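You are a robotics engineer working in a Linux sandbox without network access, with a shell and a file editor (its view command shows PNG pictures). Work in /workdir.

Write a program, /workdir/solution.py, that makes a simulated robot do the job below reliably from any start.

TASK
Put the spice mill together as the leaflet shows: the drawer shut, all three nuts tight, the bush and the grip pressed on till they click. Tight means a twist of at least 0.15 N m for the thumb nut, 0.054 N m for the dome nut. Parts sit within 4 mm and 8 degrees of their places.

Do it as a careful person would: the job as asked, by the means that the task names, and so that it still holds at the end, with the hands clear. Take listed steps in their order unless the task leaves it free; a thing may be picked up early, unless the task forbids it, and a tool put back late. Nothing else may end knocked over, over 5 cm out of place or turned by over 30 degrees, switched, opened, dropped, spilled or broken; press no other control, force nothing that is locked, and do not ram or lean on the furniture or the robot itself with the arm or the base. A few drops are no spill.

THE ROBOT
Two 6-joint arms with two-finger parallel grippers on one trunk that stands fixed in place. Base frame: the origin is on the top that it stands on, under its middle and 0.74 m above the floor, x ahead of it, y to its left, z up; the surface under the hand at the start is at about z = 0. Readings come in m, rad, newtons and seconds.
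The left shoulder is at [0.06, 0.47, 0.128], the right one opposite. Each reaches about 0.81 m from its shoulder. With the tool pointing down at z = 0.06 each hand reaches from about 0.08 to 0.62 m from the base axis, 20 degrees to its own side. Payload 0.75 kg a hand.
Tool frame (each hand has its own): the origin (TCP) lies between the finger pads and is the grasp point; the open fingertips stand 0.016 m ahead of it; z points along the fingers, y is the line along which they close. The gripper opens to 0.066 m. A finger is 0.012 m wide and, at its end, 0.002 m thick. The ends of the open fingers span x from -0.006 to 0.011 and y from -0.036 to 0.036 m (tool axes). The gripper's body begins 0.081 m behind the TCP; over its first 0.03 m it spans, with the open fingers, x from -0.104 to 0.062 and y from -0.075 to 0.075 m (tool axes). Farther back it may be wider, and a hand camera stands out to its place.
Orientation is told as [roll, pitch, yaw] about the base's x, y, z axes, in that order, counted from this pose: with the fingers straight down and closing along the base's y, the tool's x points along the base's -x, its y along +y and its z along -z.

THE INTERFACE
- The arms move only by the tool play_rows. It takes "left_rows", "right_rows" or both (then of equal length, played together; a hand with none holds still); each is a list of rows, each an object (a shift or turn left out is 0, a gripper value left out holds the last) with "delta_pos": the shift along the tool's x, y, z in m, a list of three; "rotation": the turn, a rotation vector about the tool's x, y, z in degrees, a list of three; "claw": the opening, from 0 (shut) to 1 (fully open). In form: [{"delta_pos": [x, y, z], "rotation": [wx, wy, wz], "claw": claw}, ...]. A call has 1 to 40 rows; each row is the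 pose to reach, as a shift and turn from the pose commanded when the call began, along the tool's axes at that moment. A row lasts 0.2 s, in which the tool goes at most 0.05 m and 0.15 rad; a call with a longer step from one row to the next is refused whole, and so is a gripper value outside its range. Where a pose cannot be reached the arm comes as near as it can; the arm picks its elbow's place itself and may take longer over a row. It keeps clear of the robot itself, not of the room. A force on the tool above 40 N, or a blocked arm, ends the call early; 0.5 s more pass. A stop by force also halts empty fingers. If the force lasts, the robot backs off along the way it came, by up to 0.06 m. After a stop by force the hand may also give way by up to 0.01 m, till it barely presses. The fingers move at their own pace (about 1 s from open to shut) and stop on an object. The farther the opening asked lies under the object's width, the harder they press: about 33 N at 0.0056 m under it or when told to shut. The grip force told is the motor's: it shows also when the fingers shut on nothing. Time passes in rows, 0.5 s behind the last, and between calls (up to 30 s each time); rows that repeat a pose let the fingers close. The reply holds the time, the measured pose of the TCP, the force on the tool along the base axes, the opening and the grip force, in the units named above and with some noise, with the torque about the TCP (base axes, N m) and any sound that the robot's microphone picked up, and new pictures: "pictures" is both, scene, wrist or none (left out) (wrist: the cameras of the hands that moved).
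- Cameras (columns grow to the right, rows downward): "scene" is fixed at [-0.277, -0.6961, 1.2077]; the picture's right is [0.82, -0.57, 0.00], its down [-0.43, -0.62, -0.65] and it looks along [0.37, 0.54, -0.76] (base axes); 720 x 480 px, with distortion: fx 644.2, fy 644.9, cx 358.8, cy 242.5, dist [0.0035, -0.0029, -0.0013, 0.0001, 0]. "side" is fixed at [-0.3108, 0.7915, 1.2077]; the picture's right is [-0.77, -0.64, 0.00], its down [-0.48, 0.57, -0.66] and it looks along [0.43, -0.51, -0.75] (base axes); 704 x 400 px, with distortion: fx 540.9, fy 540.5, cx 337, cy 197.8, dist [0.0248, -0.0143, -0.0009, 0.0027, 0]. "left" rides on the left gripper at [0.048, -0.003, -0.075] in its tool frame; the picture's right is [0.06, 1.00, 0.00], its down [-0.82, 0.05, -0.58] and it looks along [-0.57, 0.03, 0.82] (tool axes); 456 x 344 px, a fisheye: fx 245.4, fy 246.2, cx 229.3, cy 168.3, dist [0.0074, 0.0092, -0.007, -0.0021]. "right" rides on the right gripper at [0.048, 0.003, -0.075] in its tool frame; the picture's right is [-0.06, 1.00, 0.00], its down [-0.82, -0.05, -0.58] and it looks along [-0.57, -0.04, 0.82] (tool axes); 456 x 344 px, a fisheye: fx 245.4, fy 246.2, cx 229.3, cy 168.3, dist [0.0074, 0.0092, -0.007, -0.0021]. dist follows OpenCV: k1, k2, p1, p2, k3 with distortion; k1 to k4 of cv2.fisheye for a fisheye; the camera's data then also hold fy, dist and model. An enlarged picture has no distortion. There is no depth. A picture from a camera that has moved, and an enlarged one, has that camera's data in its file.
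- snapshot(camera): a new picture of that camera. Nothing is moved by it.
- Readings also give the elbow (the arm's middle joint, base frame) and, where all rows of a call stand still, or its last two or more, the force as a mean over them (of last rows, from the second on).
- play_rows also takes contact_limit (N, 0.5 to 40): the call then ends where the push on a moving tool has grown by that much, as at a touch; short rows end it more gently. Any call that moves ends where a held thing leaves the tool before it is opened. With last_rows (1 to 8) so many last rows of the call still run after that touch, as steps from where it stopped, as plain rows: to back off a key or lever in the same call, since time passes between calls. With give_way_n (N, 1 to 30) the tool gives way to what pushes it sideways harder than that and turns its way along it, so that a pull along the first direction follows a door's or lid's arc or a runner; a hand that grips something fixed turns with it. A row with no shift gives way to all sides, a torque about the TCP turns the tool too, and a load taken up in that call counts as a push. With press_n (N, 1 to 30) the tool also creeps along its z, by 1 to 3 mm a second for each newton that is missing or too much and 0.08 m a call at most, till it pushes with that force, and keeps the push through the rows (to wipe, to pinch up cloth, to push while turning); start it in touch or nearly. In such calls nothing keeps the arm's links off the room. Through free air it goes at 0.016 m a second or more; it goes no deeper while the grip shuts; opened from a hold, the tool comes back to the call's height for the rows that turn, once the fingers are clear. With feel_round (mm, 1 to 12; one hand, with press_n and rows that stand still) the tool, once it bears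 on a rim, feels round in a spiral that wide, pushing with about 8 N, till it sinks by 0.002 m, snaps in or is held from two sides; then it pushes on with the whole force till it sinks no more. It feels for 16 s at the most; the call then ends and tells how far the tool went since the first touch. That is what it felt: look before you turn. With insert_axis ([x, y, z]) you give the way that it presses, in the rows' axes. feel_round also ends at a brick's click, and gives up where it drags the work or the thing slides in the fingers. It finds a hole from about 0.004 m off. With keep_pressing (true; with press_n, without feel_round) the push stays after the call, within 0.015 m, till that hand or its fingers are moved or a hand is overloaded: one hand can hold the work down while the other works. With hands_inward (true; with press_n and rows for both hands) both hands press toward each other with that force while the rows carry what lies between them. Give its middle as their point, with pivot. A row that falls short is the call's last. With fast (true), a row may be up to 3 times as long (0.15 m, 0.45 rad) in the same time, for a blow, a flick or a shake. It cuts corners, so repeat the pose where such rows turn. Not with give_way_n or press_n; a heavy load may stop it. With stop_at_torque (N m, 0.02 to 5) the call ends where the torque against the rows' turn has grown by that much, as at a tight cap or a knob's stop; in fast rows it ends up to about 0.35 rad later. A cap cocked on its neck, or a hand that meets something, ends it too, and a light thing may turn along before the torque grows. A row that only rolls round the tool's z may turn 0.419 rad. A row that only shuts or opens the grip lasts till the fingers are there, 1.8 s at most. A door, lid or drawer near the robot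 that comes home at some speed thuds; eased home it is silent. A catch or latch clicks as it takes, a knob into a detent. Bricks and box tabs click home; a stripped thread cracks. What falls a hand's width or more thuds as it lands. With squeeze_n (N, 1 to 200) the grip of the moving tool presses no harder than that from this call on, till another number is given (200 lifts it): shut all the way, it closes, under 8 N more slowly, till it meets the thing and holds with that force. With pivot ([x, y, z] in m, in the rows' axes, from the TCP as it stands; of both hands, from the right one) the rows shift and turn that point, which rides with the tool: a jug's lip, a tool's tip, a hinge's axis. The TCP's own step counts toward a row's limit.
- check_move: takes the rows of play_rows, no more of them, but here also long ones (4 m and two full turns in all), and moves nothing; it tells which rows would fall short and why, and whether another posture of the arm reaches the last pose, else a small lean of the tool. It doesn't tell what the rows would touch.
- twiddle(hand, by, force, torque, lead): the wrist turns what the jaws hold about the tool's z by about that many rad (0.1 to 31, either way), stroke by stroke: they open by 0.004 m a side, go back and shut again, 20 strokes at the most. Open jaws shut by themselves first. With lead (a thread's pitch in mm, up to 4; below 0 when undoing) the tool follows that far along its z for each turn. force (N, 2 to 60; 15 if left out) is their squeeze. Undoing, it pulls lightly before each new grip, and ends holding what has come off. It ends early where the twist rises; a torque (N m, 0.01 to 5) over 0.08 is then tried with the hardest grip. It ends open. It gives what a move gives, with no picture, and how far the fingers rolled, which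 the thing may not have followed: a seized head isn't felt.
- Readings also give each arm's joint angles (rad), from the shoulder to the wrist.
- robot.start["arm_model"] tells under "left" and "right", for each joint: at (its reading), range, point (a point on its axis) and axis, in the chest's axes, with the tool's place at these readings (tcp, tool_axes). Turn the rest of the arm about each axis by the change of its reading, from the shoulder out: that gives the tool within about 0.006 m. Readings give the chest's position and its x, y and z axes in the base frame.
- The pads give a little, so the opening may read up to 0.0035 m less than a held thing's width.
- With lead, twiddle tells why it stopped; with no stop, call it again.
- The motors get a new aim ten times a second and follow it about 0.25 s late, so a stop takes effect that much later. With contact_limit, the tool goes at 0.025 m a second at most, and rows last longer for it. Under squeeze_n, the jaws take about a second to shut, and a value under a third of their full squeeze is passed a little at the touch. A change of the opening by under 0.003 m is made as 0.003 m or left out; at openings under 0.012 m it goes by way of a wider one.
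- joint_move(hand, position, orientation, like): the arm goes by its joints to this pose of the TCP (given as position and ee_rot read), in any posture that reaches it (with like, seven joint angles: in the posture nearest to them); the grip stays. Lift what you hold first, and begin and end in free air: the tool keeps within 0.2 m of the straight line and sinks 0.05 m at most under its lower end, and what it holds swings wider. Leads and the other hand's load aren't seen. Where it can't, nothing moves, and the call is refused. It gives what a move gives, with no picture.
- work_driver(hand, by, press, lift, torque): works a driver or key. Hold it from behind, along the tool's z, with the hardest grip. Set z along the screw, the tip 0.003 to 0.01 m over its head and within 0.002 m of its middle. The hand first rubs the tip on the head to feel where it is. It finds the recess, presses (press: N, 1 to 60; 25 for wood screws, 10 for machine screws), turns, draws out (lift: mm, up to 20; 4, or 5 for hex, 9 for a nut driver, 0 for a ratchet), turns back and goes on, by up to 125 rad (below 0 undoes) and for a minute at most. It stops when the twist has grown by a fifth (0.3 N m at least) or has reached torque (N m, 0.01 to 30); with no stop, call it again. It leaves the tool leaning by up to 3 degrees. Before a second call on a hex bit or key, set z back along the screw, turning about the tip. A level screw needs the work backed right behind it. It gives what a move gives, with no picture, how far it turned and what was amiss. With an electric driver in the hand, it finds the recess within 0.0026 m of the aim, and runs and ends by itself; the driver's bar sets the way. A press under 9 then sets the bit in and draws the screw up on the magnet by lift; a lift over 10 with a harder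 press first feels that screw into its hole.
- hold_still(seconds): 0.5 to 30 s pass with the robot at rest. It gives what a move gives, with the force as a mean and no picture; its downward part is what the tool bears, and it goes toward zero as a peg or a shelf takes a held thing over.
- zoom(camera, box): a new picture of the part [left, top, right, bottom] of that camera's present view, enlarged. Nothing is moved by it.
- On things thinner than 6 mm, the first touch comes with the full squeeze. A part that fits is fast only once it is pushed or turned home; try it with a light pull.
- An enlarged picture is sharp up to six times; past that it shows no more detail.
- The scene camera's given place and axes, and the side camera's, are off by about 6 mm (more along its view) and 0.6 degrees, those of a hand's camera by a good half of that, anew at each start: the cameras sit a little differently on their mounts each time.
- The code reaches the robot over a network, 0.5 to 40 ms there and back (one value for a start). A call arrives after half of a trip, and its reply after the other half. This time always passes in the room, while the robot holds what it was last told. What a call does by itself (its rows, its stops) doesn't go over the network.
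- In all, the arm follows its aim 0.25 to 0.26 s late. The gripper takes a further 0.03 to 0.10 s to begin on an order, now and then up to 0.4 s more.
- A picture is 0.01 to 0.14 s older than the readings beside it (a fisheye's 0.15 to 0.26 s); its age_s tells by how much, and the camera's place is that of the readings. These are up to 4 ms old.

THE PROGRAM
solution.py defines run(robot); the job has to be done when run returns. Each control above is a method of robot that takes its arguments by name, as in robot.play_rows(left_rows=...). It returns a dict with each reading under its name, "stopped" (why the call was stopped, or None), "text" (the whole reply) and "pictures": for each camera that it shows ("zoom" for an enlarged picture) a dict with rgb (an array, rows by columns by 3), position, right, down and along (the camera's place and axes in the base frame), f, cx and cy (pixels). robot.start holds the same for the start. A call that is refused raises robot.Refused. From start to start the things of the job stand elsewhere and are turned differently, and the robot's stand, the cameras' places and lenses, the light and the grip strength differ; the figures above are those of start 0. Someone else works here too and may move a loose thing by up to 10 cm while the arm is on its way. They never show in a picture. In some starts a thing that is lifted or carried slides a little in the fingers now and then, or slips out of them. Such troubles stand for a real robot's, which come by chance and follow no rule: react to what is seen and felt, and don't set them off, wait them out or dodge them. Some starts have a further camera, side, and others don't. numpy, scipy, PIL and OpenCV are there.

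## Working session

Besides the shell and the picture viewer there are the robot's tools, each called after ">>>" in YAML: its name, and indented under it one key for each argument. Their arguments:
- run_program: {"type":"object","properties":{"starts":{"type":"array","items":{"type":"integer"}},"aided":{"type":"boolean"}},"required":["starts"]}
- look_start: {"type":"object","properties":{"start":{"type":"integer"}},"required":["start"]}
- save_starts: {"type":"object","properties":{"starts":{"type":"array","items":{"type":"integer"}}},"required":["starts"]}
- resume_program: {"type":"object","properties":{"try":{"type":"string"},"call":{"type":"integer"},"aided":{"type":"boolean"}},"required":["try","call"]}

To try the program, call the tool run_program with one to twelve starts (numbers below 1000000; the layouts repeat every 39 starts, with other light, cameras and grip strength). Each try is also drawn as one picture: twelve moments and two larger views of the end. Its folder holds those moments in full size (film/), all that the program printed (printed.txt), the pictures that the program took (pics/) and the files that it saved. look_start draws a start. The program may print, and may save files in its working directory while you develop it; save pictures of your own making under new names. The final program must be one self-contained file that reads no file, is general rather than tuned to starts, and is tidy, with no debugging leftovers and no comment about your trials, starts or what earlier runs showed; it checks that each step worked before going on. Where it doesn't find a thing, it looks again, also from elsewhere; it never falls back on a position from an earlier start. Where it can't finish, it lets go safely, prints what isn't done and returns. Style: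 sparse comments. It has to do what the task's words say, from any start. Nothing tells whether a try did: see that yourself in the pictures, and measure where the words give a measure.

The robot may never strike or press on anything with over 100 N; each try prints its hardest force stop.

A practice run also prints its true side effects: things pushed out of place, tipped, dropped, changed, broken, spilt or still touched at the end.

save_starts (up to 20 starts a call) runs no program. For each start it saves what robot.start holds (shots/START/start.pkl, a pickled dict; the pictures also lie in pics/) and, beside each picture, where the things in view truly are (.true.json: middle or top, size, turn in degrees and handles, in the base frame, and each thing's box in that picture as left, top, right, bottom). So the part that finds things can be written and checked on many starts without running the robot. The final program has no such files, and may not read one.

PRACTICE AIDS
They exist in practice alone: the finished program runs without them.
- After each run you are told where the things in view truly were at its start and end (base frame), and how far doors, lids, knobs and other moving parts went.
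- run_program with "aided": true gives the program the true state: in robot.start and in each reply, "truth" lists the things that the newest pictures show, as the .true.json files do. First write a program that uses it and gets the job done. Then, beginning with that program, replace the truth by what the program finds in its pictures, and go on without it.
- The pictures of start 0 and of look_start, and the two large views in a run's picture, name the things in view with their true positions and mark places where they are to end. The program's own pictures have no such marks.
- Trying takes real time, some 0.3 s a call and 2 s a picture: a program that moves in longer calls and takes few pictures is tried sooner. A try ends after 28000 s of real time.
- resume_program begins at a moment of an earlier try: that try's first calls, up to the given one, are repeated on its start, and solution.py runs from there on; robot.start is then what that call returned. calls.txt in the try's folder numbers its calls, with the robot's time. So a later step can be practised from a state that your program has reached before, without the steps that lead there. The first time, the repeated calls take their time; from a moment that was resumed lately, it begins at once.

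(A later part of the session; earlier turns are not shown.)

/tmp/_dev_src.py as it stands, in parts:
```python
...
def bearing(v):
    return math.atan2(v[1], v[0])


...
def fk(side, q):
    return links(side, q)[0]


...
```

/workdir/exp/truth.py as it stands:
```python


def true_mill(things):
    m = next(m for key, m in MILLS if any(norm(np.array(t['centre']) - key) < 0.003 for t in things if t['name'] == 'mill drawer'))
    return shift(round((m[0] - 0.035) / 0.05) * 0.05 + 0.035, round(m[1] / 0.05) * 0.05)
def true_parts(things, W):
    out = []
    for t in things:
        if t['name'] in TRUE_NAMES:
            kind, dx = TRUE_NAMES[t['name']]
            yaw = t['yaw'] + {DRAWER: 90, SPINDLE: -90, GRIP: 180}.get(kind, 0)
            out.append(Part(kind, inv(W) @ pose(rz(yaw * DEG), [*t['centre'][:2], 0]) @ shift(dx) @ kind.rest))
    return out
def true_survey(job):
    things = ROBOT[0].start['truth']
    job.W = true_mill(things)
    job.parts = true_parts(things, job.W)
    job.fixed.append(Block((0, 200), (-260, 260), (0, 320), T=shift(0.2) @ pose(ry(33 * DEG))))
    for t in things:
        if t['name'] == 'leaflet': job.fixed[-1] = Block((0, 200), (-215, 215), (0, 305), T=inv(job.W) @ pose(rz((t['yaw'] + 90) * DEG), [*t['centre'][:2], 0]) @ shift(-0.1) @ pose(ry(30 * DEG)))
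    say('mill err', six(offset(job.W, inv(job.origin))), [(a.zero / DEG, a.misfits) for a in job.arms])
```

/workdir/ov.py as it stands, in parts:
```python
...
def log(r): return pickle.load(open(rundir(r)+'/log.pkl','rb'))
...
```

```bash
cd /workdir && cat > mv.py <<'E'
from ov import *
L=[l for l in log(sys.argv[1]) if l['tag']=='move']
f=lambda v,w=5:' '.join('%*.1f'%(w,x) for x in v)
for a,b in zip(sys.argv[2::2],sys.argv[3::2]):
  prev=None
  for l in L:
    if int(a)<=l['n']<=int(b):
        T=(l['held'][1] if l['held'] else l['T'])
        d=(fk(l['side'],l['sent'])[:3,3]-fk(l['side'],prev['sent'])[:3,3])*1000
        print(l['n'],'cmd',f(d),'|gap',f((l['sent']-l['read'])*1000,4),'|p',f(T[:3,3]*1000,6),'|r',f(np.degrees([T[1,2],T[0,2],bearing(T[:3,0])])),'|F',f(l['f']),'|M',f(l['tq']*10,4))
    prev=l
E
python3 mv.py 018_start2 63 79; python3 mv.py 017_start35 58 69
```

```text
63 cmd   1.5  -0.6   0.3 |gap -3.1 -4.9 -2.7 -6.2 -12.4  8.6 |p -144.9    0.0   15.3 |r  -0.4   0.0  -0.1 |F   0.3  -0.3  -0.3 |M  0.4  0.3  0.8
64 cmd   0.0   0.0  -4.8 |gap  0.1 -0.8  2.1 -4.8 -8.0 10.1 |p -143.7   -3.2   13.0 |r   0.3   0.0  -0.1 |F  -0.6  -0.9   1.0 |M  0.5  0.2  0.5
65 cmd  -0.1   1.3  -2.5 |gap -0.3 -4.1  3.6 -4.3 -5.2  7.3 |p -144.0   -2.8    9.8 |r   0.4   0.0   0.0 |F  -0.1  -0.9   1.7 |M  0.8 -0.4  0.1
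66 cmd   8.0   1.2   1.0 |gap -2.4 -7.9  1.5 -3.7 -3.1 -1.5 |p -136.7   -0.8    9.0 |r   0.3   0.0   0.3 |F   0.1  -1.7   0.9 |M  1.1  0.0  0.9
67 cmd   8.0   0.4   1.2 |gap -0.1 -9.7 -1.4 -3.1 -4.6  2.3 |p -127.9    1.4    9.0 |r  -0.1   0.0   0.2 |F  -0.3  -0.7  -0.8 |M  0.7 -0.1  0.3
68 cmd   8.0  -0.5   1.3 |gap -5.5 -10.2 -6.4 -1.6 -5.6  7.9 |p -121.6    2.4    8.9 |r  -0.5   0.0  -0.4 |F  -0.7  -0.3  -0.8 |M  0.6 -0.1 -0.7
69 cmd   2.6  -1.1   1.4 |gap -5.1 -9.7 -12.8 -0.6 -1.2  6.9 |p -119.1    2.8    8.9 |r  -0.6   0.0  -0.4 |F  -0.8   1.1  -1.8 |M -0.3  0.0 -0.8
70 cmd  15.0  -1.2   1.4 |gap -3.8 -5.8 -14.0  1.0 -1.2 -4.3 |p -103.7    1.7   11.3 |r  -0.3   0.0   0.2 |F   0.3   3.7   0.4 |M  0.3  0.4  0.2
71 cmd  15.0  -0.4   0.2 |gap -13.1 -5.7 -13.2 -3.8 -5.8 -11.1 |p  -92.8    0.8   11.4 |r  -0.4   0.3   0.3 |F  -3.5   4.0   0.3 |M  0.9 -0.4  1.0
72 cmd   3.0  -0.0   0.0 |gap -19.4 -6.4 -13.2 -7.5 -4.3 -11.7 |p  -92.5   -0.3   10.9 |r  -0.3   0.5   0.1 |F  -5.0   2.6  -0.6 |M  0.6  0.2  1.1
73 cmd   3.0   0.0   0.1 |gap -26.4 -9.3 -10.7 -7.6 -5.3 -13.5 |p  -91.7   -1.7   10.6 |r  -0.3   0.5  -0.2 |F  -4.8   3.6   0.0 |M  0.2 -0.2  1.1
74 cmd   3.0   0.6   0.5 |gap -33.2 -9.5 -11.9 -11.5 -4.0 -13.3 |p  -91.7   -1.9   10.5 |r  -0.3   0.7  -0.5 |F  -7.1   3.6  -0.7 |M  0.2 -0.2  0.3
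75 cmd   3.0   0.7   0.5 |gap -40.4 -10.9 -11.9 -14.3 -4.1 -7.8 |p  -91.5   -2.2   10.4 |r  -0.4   0.8  -1.1 |F  -8.2   2.1  -2.1 |M  0.6 -0.3  0.7
76 cmd   3.0   0.8   0.6 |gap -48.2 -13.0 -11.4 -16.3 -4.7 -7.7 |p  -91.4   -2.4   10.3 |r  -0.5   0.9  -1.5 |F  -9.3  -0.6  -1.6 |M  0.1  0.5  0.5
77 cmd   3.0   1.0   0.7 |gap -55.7 -14.8 -11.4 -20.0 -3.7 -2.8 |p  -91.5   -2.7   10.2 |r  -0.6   1.1  -2.1 |F -10.7  -0.3  -3.2 |M  0.8  0.4  0.0
78 cmd   3.0   1.1   0.8 |gap -63.0 -17.2 -10.7 -22.8 -3.1 -2.6 |p  -91.3   -2.9   10.1 |r  -0.7   1.3  -2.4 |F -12.7  -0.1  -2.3 |M  0.9 -1.5  0.4
79 cmd -22.9  -7.6  -0.8 |gap -1.7 -17.8 -9.7 -1.4 -2.2 -6.8 |p  -91.2   -3.2   10.2 |r  -0.6   1.2  -2.2 |F  -0.8   2.5  -2.2 |M -0.7 -0.4  0.5
58 cmd  -0.4  -1.1   0.1 |gap -1.3 -2.2 -2.9 -4.3 -6.8  1.6 |p -133.2   -0.0   12.8 |r  -0.5  -0.1   0.3 |F  -0.5   1.6   1.4 |M  0.7 -0.2  0.2
59 cmd   8.0  -0.1   0.0 |gap -3.3 -5.2  0.9 -4.2 -7.3 -3.2 |p -126.0   -1.3   12.7 |r  -0.4  -0.1   0.5 |F  -0.3   0.2   1.1 |M  0.8  0.2  0.4
60 cmd   7.2   0.1   0.1 |gap -3.4 -7.4  2.3 -5.7 -7.4 -7.3 |p -119.2   -1.4   12.2 |r  -0.3  -0.0   0.7 |F  -0.5  -0.4   1.0 |M  0.5 -0.5  1.0
61 cmd   4.6   0.2   0.2 |gap -4.2 -9.8  1.5 -5.3 -4.9 -8.1 |p -114.9   -1.2   11.4 |r  -0.4  -0.0   0.7 |F  -1.1  -1.4   1.1 |M  0.2  0.2  1.0
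62 cmd  14.0   0.2   0.5 |gap -3.2 -14.7  2.6 -4.4 -4.7 -3.8 |p -100.5   -1.1   10.6 |r  -0.6  -0.0   0.5 |F  -0.1  -2.5   0.7 |M  0.4  0.1  0.0
63 cmd  14.4   0.2   1.0 |gap -6.9 -19.8  3.0 -4.0 -4.4 -6.4 |p  -87.3   -1.0   10.0 |r  -0.7  -0.0   0.4 |F  -0.4  -2.1   1.0 |M  0.2 -0.4  0.6
64 cmd  12.8   0.2   1.3 |gap -9.5 -20.5 -0.4 -3.0 -4.2 -5.1 |p  -75.3    0.2   10.3 |r  -1.0   0.0   0.1 |F  -1.8  -2.3   1.3 |M  0.3  0.2  0.1
65 cmd  13.2  -0.3   1.1 |gap -12.9 -18.5 -5.0 -3.4 -4.9 -4.3 |p  -63.5    1.2   10.9 |r  -1.1   0.1  -0.1 |F  -1.1  -2.2  -2.7 |M  0.4  0.3  0.2
66 cmd  12.6  -0.6   0.9 |gap -8.9 -15.3 -7.7 -4.2 -2.5 -5.2 |p  -50.0    1.0   11.9 |r  -0.9   0.2   0.2 |F   0.0   0.1  -0.8 |M  0.6  0.6  0.4
67 cmd   8.5  -0.4   0.3 |gap -26.2 -11.7 -11.7 -7.1 -6.4 -20.7 |p  -47.7    0.7   12.2 |r  -0.8   0.3   0.2 |F  -6.0   2.3   0.3 |M  0.8 -0.3  1.8
68 cmd   6.2  -0.1   0.1 |gap -40.9 -9.1 -14.2 -16.0 -10.9 -19.4 |p  -47.9    0.4   12.0 |r  -1.0   0.7  -0.3 |F  -8.6   5.2   1.5 |M  1.0 -0.7  1.4
69 cmd   2.3  -0.1   0.1 |gap -45.7 -8.2 -15.7 -19.8 -11.0 -17.5 |p  -47.9    0.2   11.8 |r  -1.0   0.9  -0.6 |F -10.3   6.3   0.5 |M  1.0 -0.1  1.1
```

```bash
cd /workdir && ls && wc -l src/*.py exp/*.py && cat mk.sh && cat src/geo.py src/vis.py
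```

```text
__pycache__
build.sh
dev.py
exp
mk.sh
mont.py
mv.py
old
ov.py
pics
plot.py
runs
shots
solution.py
src
start0
t10.py
t11.py
t12.py
t16.py
t17.py
t18.py
t19.py
t20.py
t21.py
t22.py
t23.py
t9.py
v
  280 src/arm.py
   97 src/geo.py
  180 src/job.py
  110 src/parts.py
  125 src/room.py
  180 src/scene.py
  115 src/steps.py
  253 src/vis.py
   59 exp/dev.py
    9 exp/e1.py
   20 exp/e10.py
   26 exp/e2.py
   33 exp/e3.py
   36 exp/e4.py
   31 exp/e5.py
   37 exp/e6.py
   32 exp/e7.py
   23 exp/e8.py
   26 exp/e9.py
   90 exp/log.py
    2 exp/mills.py
   21 exp/truth.py
 1785 total
#!/bin/bash
# mk.sh [last step] [run dir] [step to resume]
cd /workdir
if [ -n "$2" ]; then R="('/workdir/runs/$2/ck_$3.pkl', '${4:-$3}')"; python3 -c "import pickle;print('call',pickle.load(open('/workdir/runs/$2/ck_$3.pkl','rb'))[0])"; else R=None; fi
printf "\nRESUME = $R\nLAST = '$1'\n" > /tmp/cfg.py
./build.sh src/geo.py src/vis.py src/arm.py src/room.py src/parts.py src/scene.py src/job.py src/steps.py exp/log.py exp/mills.py exp/truth.py /tmp/cfg.py exp/dev.py
"""Assembles the spice mill with two arms, guided by the hand cameras."""
import itertools
import math

import cv2
import numpy as np
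from scipy.spatial import ConvexHull
from scipy.spatial.transform import Rotation

MM = 0.001
DEG = math.pi / 180
EX, EY, EZ = np.eye(3)
DOWN = np.diag([-1.0, 1.0, -1.0])


class Trouble(Exception):
    pass


# ---------------------------------------------------------------- geometry

def norm(v):
    return float(np.linalg.norm(v))


def unit(v):
    return np.asarray(v, float) / norm(v)


def rot(v):
    return cv2.Rodrigues(np.asarray(v, float).reshape(3, 1))[0]


def rotvec(R):
    v = np.array([R[2, 1] - R[1, 2], R[0, 2] - R[2, 0], R[1, 0] - R[0, 1]]) / 2
    s, c = norm(v), (R[0, 0] + R[1, 1] + R[2, 2] - 1) / 2
    if c < -0.9:
        return Rotation.from_matrix(R).as_rotvec()
    return v * math.atan2(s, c) / s if s > 1e-12 else v


def ry(a):
    c, s = math.cos(a), math.sin(a)
    return np.array([[c, 0, s], [0, 1, 0], [-s, 0, c]])


def rz(a):
    c, s = math.cos(a), math.sin(a)
    return np.array([[c, -s, 0], [s, c, 0], [0, 0, 1]])


def pose(R=None, p=(0, 0, 0)):
    T = np.eye(4)
    if R is not None:
        T[:3, :3] = R
    T[:3, 3] = p
    return T


def shift(x=0.0, y=0.0, z=0.0):
    return pose(None, (x, y, z))


def inv(T):
    return pose(T[:3, :3].T, -T[:3, :3].T @ T[:3, 3])


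def apply(T, P):
    return np.asarray(P, float) @ T[:3, :3].T + T[:3, 3]


def moved(T, d):
    return T @ pose(rot(d[3:]), d[:3])


def offset(A, B):
    D = inv(A) @ B
    return np.concatenate([D[:3, 3], rotvec(D[:3, :3])])


def wrap(a, period=2 * math.pi):
    return (a + period / 2) % period - period / 2


def bearing(v):
    return math.atan2(v[1], v[0])


def info(mm, deg, R=np.eye(3)):
    """Information of a pose known to within mm and deg along the axes in which R is its attitude."""
    A = np.kron(np.eye(2), R)
    return A.T @ np.diag(1 / np.r_[np.ones(3) * mm * MM, np.ones(3) * deg * DEG]**2) @ A


def attitude(heading, lean=0.0, roll=0.0):
    """A tool pointing down, its tip swung by lean toward the heading."""
    return rz(heading) @ ry(-lean) @ DOWN @ rz(roll)



# ---------------------------------------------------------------- shapes

class Lathe:
    """A turned solid: (r, z) corners in mm, counter-clockwise round its section."""

    def __init__(self, profile, at=(0, 0, 0), R=None, soft=()):
        self.pr = np.array(profile, float) / 1000
        self.T = pose(R, np.array(at) / 1000)
        self.soft = soft
        a, b = self.pr, np.roll(self.pr, -1, 0)
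        keep = (a[:, 0] > 0) | (b[:, 0] > 0)
        self.a, self.b = a[keep], b[keep]

    def hits(self, P, D):
        o, d = (P - self.T[:3, 3]) @ self.T[:3, :3], D @ self.T[:3, :3]
        dz = np.where(np.abs(d[:, 2]) < 1e-9, 1e-9, d[:, 2])
        best = np.full(len(P), np.inf)
        dd, od, oo = (d[:, :2]**2).sum(1), (o[:, :2] * d[:, :2]).sum(1), (o[:, :2]**2).sum(1)
        for (r0, z0), (r1, z1) in zip(self.a, self.b):
            if abs(z1 - z0) < 1e-6:
                t = (z0 - o[:, 2]) / dz
                rr = oo + 2 * od * t + dd * t * t
                best = np.where((t > 0) & (t < best) & (rr >= min(r0, r1)**2) & (rr <= max(r0, r1)**2), t, best)
                continue
            k = (r1 - r0) / (z1 - z0)
            u, v = r0 + k * (o[:, 2] - z0), k * dz
            A, B, C = dd - v * v, od - u * v, oo - u * u
            A = np.where(np.abs(A) < 1e-12, 1e-12, A)
            disc = B * B - A * C
            root = np.sqrt(np.maximum(disc, 0))
            for t in ((-B - root) / A, (-B + root) / A):
                z = o[:, 2] + t * dz
                best = np.where((disc > 0) & (t > 0) & (t < best) & (z >= min(z0, z1)) & (z <= max(z0, z1)), t, best)
        return best

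    def edges(self, eye, step):
        e = (eye - self.T[:3, 3]) @ self.T[:3, :3]
        out, n = [], len(self.pr)
        for i, (r, z) in enumerate(self.pr):
            (rp, zp), (rn, zn) = self.pr[i - 1], self.pr[(i + 1) % n]
            n0, n1 = unit([z - zp, rp - r]), unit([zn - z, r - rn])
            if r > 0:
                m = max(12, int(2 * math.pi * r / step))
                a = (np.arange(m) + 0.5) * 2 * math.pi / m
                c, s, one = np.cos(a), np.sin(a), np.ones(m)
                P, N = np.c_[r * c, r * s, z * one], unit(n0 + n1)
                v = e - P
                rad = v[:, 0] * c + v[:, 1] * s
                outline = (rad * n0[0] + v[:, 2] * n0[1]) * (rad * n1[0] + v[:, 2] * n1[1]) < 0
                rows = np.c_[P, -s, c, 0 * one, N[0] * c, N[0] * s, N[1] * one, outline]
                out.append(rows[outline] if i in self.soft else rows)
            length = math.hypot(rn - r, zn - z)
            if zn > z + 1e-6 and max(r, rn) > 0:
                cos = -(n1[1] * (e[2] - z) - n1[0] * r) / (n1[0] * max(math.hypot(e[0], e[1]), 1e-9))
                if abs(cos) < 1:
                    m = max(1, round(length / step))
                    t = (np.arange(m) + 0.5) / m
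                    for a in math.atan2(e[1], e[0]) + np.array([1, -1]) * math.acos(cos):
                        c, s = math.cos(a), math.sin(a)
                        rr = r + (rn - r) * t
                        rest = [(rn - r) * c / length, (rn - r) * s / length, (zn - z) / length, n1[0] * c, n1[0] * s, n1[1], 1]
                        out.append(np.c_[rr * c, rr * s, z + (zn - z) * t, np.tile(rest, (m, 1))])
        E = np.vstack(out)
        R = self.T[:3, :3].T
        return np.c_[apply(self.T, E[:, :3]), E[:, 3:6] @ R, E[:, 6:9] @ R, E[:, 9]]


class Hull:
    """The convex hull of some corners, in mm."""

    def __init__(self, corners):
        self.V = np.array(corners, float) / 1000
        h = ConvexHull(self.V)
        self.planes = np.unique(h.equations.round(7), axis=0)
        self.lines = []
        for i, (face, others) in enumerate(zip(h.simplices, h.neighbors)):
            for k, j in enumerate(others):
                if j > i and h.equations[i, :3] @ h.equations[j, :3] < 0.99:
                    a, b = self.V[np.delete(face, k)]
                    self.lines.append((a, b, h.equations[i, :3], h.equations[j, :3]))

    def hits(self, P, D):
        den = D @ self.planes[:, :3].T
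        den = np.where(np.abs(den) < 1e-12, 1e-12, den)
        t = -(P @ self.planes[:, :3].T + self.planes[:, 3]) / den
        t0, t1 = np.where(den < 0, t, -np.inf).max(1), np.where(den > 0, t, np.inf).min(1)
        return np.where((t0 < t1) & (t1 > 0), np.maximum(t0, 0), np.inf)

    def edges(self, eye, step):
        out = [np.zeros((0, 10))]
        for a, b, n0, n1 in self.lines:
            f0, f1 = n0 @ (eye - a) > 0, n1 @ (eye - a) > 0
            if f0 or f1:
                m = max(1, round(np.linalg.norm(b - a) / step))
                t = (np.arange(m)[:, None] + 0.5) / m
                out.append(np.c_[a + (b - a) * t, np.tile([*unit(b - a), *unit(n0 + n1), f0 != f1], (m, 1))])
        return np.vstack(out)


def box(xs, ys, zs):
    return Hull([(x, y, z) for x in xs for y in ys for z in zs])


def tube(r_in, r_out, z0, z1, at=(0, 0, 0)):
    return Lathe([(r_in, z0), (r_out, z0), (r_out, z1), (r_in, z1)], at)


def first_hit(bodies, P, D):
    best = np.full(len(P), np.inf)
    for shape, T in bodies:
        o, d = (P - T[:3, 3]) @ T[:3, :3], D @ T[:3, :3]
        for solid in shape:
            best = np.minimum(best, solid.hits(o, d))
    return best


# ---------------------------------------------------------------- pictures

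class View:
    """A picture; points and poses handed to it are in its camera's frame."""

    def __init__(self, pic):
        self.rgb = pic['rgb']
        self.h, self.w = self.rgb.shape[:2]
        self.f = np.array([pic['f'], pic.get('fy', pic['f'])])
        self.c = np.array([pic['cx'], pic['cy']])
        self.fisheye = pic.get('model') == 'fisheye'
        self.k = pic.get('dist', [0] * 5)
        U, _, V = np.linalg.svd(np.array([pic['right'], pic['down'], pic['along']]).T)
        self.told = pose(U @ V, pic['position'])
        self.maps = {}
        self.smooth = cv2.GaussianBlur(self.rgb.astype(np.float32), (0, 0), 0.7)
        self.log = np.log(self.smooth + 20)

    def bend(self, t):
        k, u = self.k, t * t
        return 1 + u * (k[0] + u * (k[1] + (u * (k[2] + u * k[3]) if self.fisheye else 0)))

    def pixels(self, P):
        r = np.maximum(np.hypot(P[:, 0], P[:, 1]), 1e-9)
        t = np.arctan2(r, P[:, 2]) if self.fisheye else np.minimum(r / np.maximum(P[:, 2], 1e-6), 20)
        return P[:, :2] * (t * self.bend(np.minimum(t, 1.3)) / r)[:, None] * self.f + self.c

    def rays(self, px):
        u = (px - self.c) / self.f
        r = t = np.maximum(np.hypot(u[:, 0], u[:, 1]), 1e-9)
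        for _ in range(4):
            t = r / self.bend(np.minimum(t, 1.3))
        t = t if self.fisheye else np.arctan(t)
        return np.c_[u * (np.sin(t) / r)[:, None], np.cos(t)]

    def inside(self, px, margin=3):
        ok = (px[:, 0] > margin) & (px[:, 1] > margin) & (px[:, 0] < self.w - 1 - margin) & (px[:, 1] < self.h - 1 - margin)
        return ok & (np.linalg.norm(px - self.c, axis=1) < 250) if self.fisheye else ok

    def sample(self, image, px):
        px = px.astype(np.float32).reshape(len(px), -1, 2)
        return cv2.remap(image, px, None, cv2.INTER_LINEAR, borderMode=cv2.BORDER_REPLICATE)

    def outline(self, shape, T, others=(), spacing=5, only=False):
        """Visible edge points of a shape: own-frame points, pixels, outward normals, outline flags."""
        eye = inv(T)[:3, 3]
        step = spacing * np.linalg.norm(eye) / self.f[0]
        E = np.vstack([np.c_[e, np.full(len(e), i)] for i, e in enumerate(s.edges(eye, step) for s in shape)])
        P = apply(T, E[:, :3])
        px = self.pixels(P)
        keep = self.inside(px) & (P[:, 2] > 0.005) & ((E[:, 9] > 0) | (not only))
        E, P, px = E[keep], P[keep], px[keep]
        Q = P + E[:, 6:9] @ T[:3, :3].T * 3e-4
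        dist = np.linalg.norm(Q, axis=1)
        keep = first_hit([(shape, T), *others], Q, -Q / dist[:, None]) > dist
        tangent = self.pixels(P + E[:, 3:6] @ T[:3, :3].T * 1e-4) - px
        size = np.linalg.norm(tangent, axis=1)
        keep &= size > 0.2e-4 * self.f[0] / dist
        n = np.c_[tangent[:, 1], -tangent[:, 0]] / np.maximum(size, 1e-12)[:, None]
        n *= np.where(((self.pixels(Q) - px) * n).sum(1) < 0, -1, 1)[:, None]
        return E[keep, :3], px[keep], n[keep], E[keep, 9] > 0, E[keep, 10].astype(int)

    def peaks(self, px, n, reach):
        """Offsets and strengths of the strongest colour steps along each normal."""
        s = np.arange(-reach - 2, reach + 3)
        line = px[:, None] + s[None, :, None] * n[:, None]
        side = np.c_[-n[:, 1], n[:, 0]][:, None]
        prof = sum(self.sample(self.smooth, line + k * side) for k in (-2, -1, 0, 1, 2)) / 5
        g = np.linalg.norm(prof[:, 2:] - prof[:, :-2], axis=2) / 2
        a, b, c = g[:, :-2], g[:, 1:-1], g[:, 2:]
        top = np.where((b >= a) & (b > c), b, 0) / (prof[:, 2:-2].mean(2) + 20)
        off = s[2:-2] + 0.5 * (a - c) / np.minimum(a - 2 * b + c, -1e-9) * (top > 0)
        idx = np.argsort(-top, axis=1)[:, :4]
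        return np.take_along_axis(off, idx, 1), np.take_along_axis(top, idx, 1)


def responses(view, scale):
    """For eight edge directions, how clearly the picture shows such an edge near each pixel."""
    im = cv2.GaussianBlur(cv2.resize(view.log, None, fx=1 / scale, fy=1 / scale, interpolation=cv2.INTER_AREA), (0, 0), 0.6)
    gx, gy = cv2.Sobel(im, -1, 1, 0, scale=0.125), cv2.Sobel(im, -1, 0, 1, scale=0.125)
    xx, xy, yy = (gx * gx).sum(2), (gx * gy).sum(2), (gy * gy).sum(2)
    size = np.sqrt(xx + yy)
    gain = size / (size + 0.06) / (xx + yy + 1e-9)
    maps = []
    for a in np.arange(8) * math.pi / 4:
        m = np.maximum((xx - yy) * math.cos(a) + 2 * xy * math.sin(a), 0) * gain
        m = cv2.GaussianBlur(cv2.dilate(m.astype(np.float32), np.ones((3, 3))), (0, 0), 0.8)
        maps.append(m - 0.7 * cv2.GaussianBlur(m, (0, 0), 6))
    return maps


def shifts(view, px, n, w, reach, scale):
    """Scores of an outline at all shifts within reach (pixels)."""
    if scale not in view.maps:
        view.maps[scale] = responses(view, scale)
    r = math.ceil(reach / scale)
    maps = [np.pad(m, r + 2) for m in view.maps[scale]]
    at = np.round((px + 0.5) / scale - 0.5).astype(int) + 2
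    bins = np.round(np.arctan2(n[:, 1], n[:, 0]) * 8 / math.pi).astype(int) % 8
    total = np.zeros((2 * r + 1, 2 * r + 1), np.float32)
    for (x, y), b, k in zip(at, bins, w):
        total += k * maps[b][y:y + 2 * r + 1, x:x + 2 * r + 1]
    return total / max(w.sum(), 1e-6), r


def coarse(view, shape, T, others, reach, scale=3):
    P, px, n, ol, _ = view.outline(shape, T, others, 7)
    total, r = shifts(view, px, n, np.where(ol, 1, 0.5), reach, scale)
    y, x = np.unravel_index(total.argmax(), total.shape)
    mid = px.mean(0)
    a, b = view.rays(np.array([mid, mid + np.array([x - r, y - r]) * scale]))
    return pose(rot(np.cross(a, b))) @ T, total.max()


def refine(view, shape, T, prior, others=(), reaches=(10, 5, 3), keep=None, only=False):
    """Fits a pose to the picture's edges. prior: (pose, 6 x 6 information in its frame)."""
    for reach in reaches:
        P, px, n, ol, idx = view.outline(shape, T, others, only=only)
        off, g = view.peaks(px, n, reach)
        w0 = g / (g + 0.04) * np.where(ol, 1, 0.6)[:, None] * (g > 0.012)
        for sigma in reach * np.array([0.6, 0.45, 0.3, 0.22]):
            X = apply(T, P)
            now = view.pixels(X)
            G = np.stack([((view.pixels(X + 1e-5 * e) - now) * n).sum(1) for e in T[:3, :3].T], 1) / 1e-5
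            J = np.c_[G, np.cross(P, G)]
            r = off + ((px - now) * n).sum(1)[:, None]
            w = w0 / (1 + (r / sigma)**2)**2
            pick = w.argmax(1)[:, None]
            r, w = np.take_along_axis(r, pick, 1)[:, 0], np.take_along_axis(w, pick, 1)[:, 0]
            H = (J.T * w) @ J / 4
            T = moved(T, np.linalg.solve(H + prior[1], J.T @ (w * r) / 4 - prior[1] @ offset(prior[0], T)))
    if keep is not None:
        keep.update(P=P, px=px, n=n, r=r, w=w, idx=idx, ol=ol, J=J)
    return T, H, (w.sum() / len(w))
```

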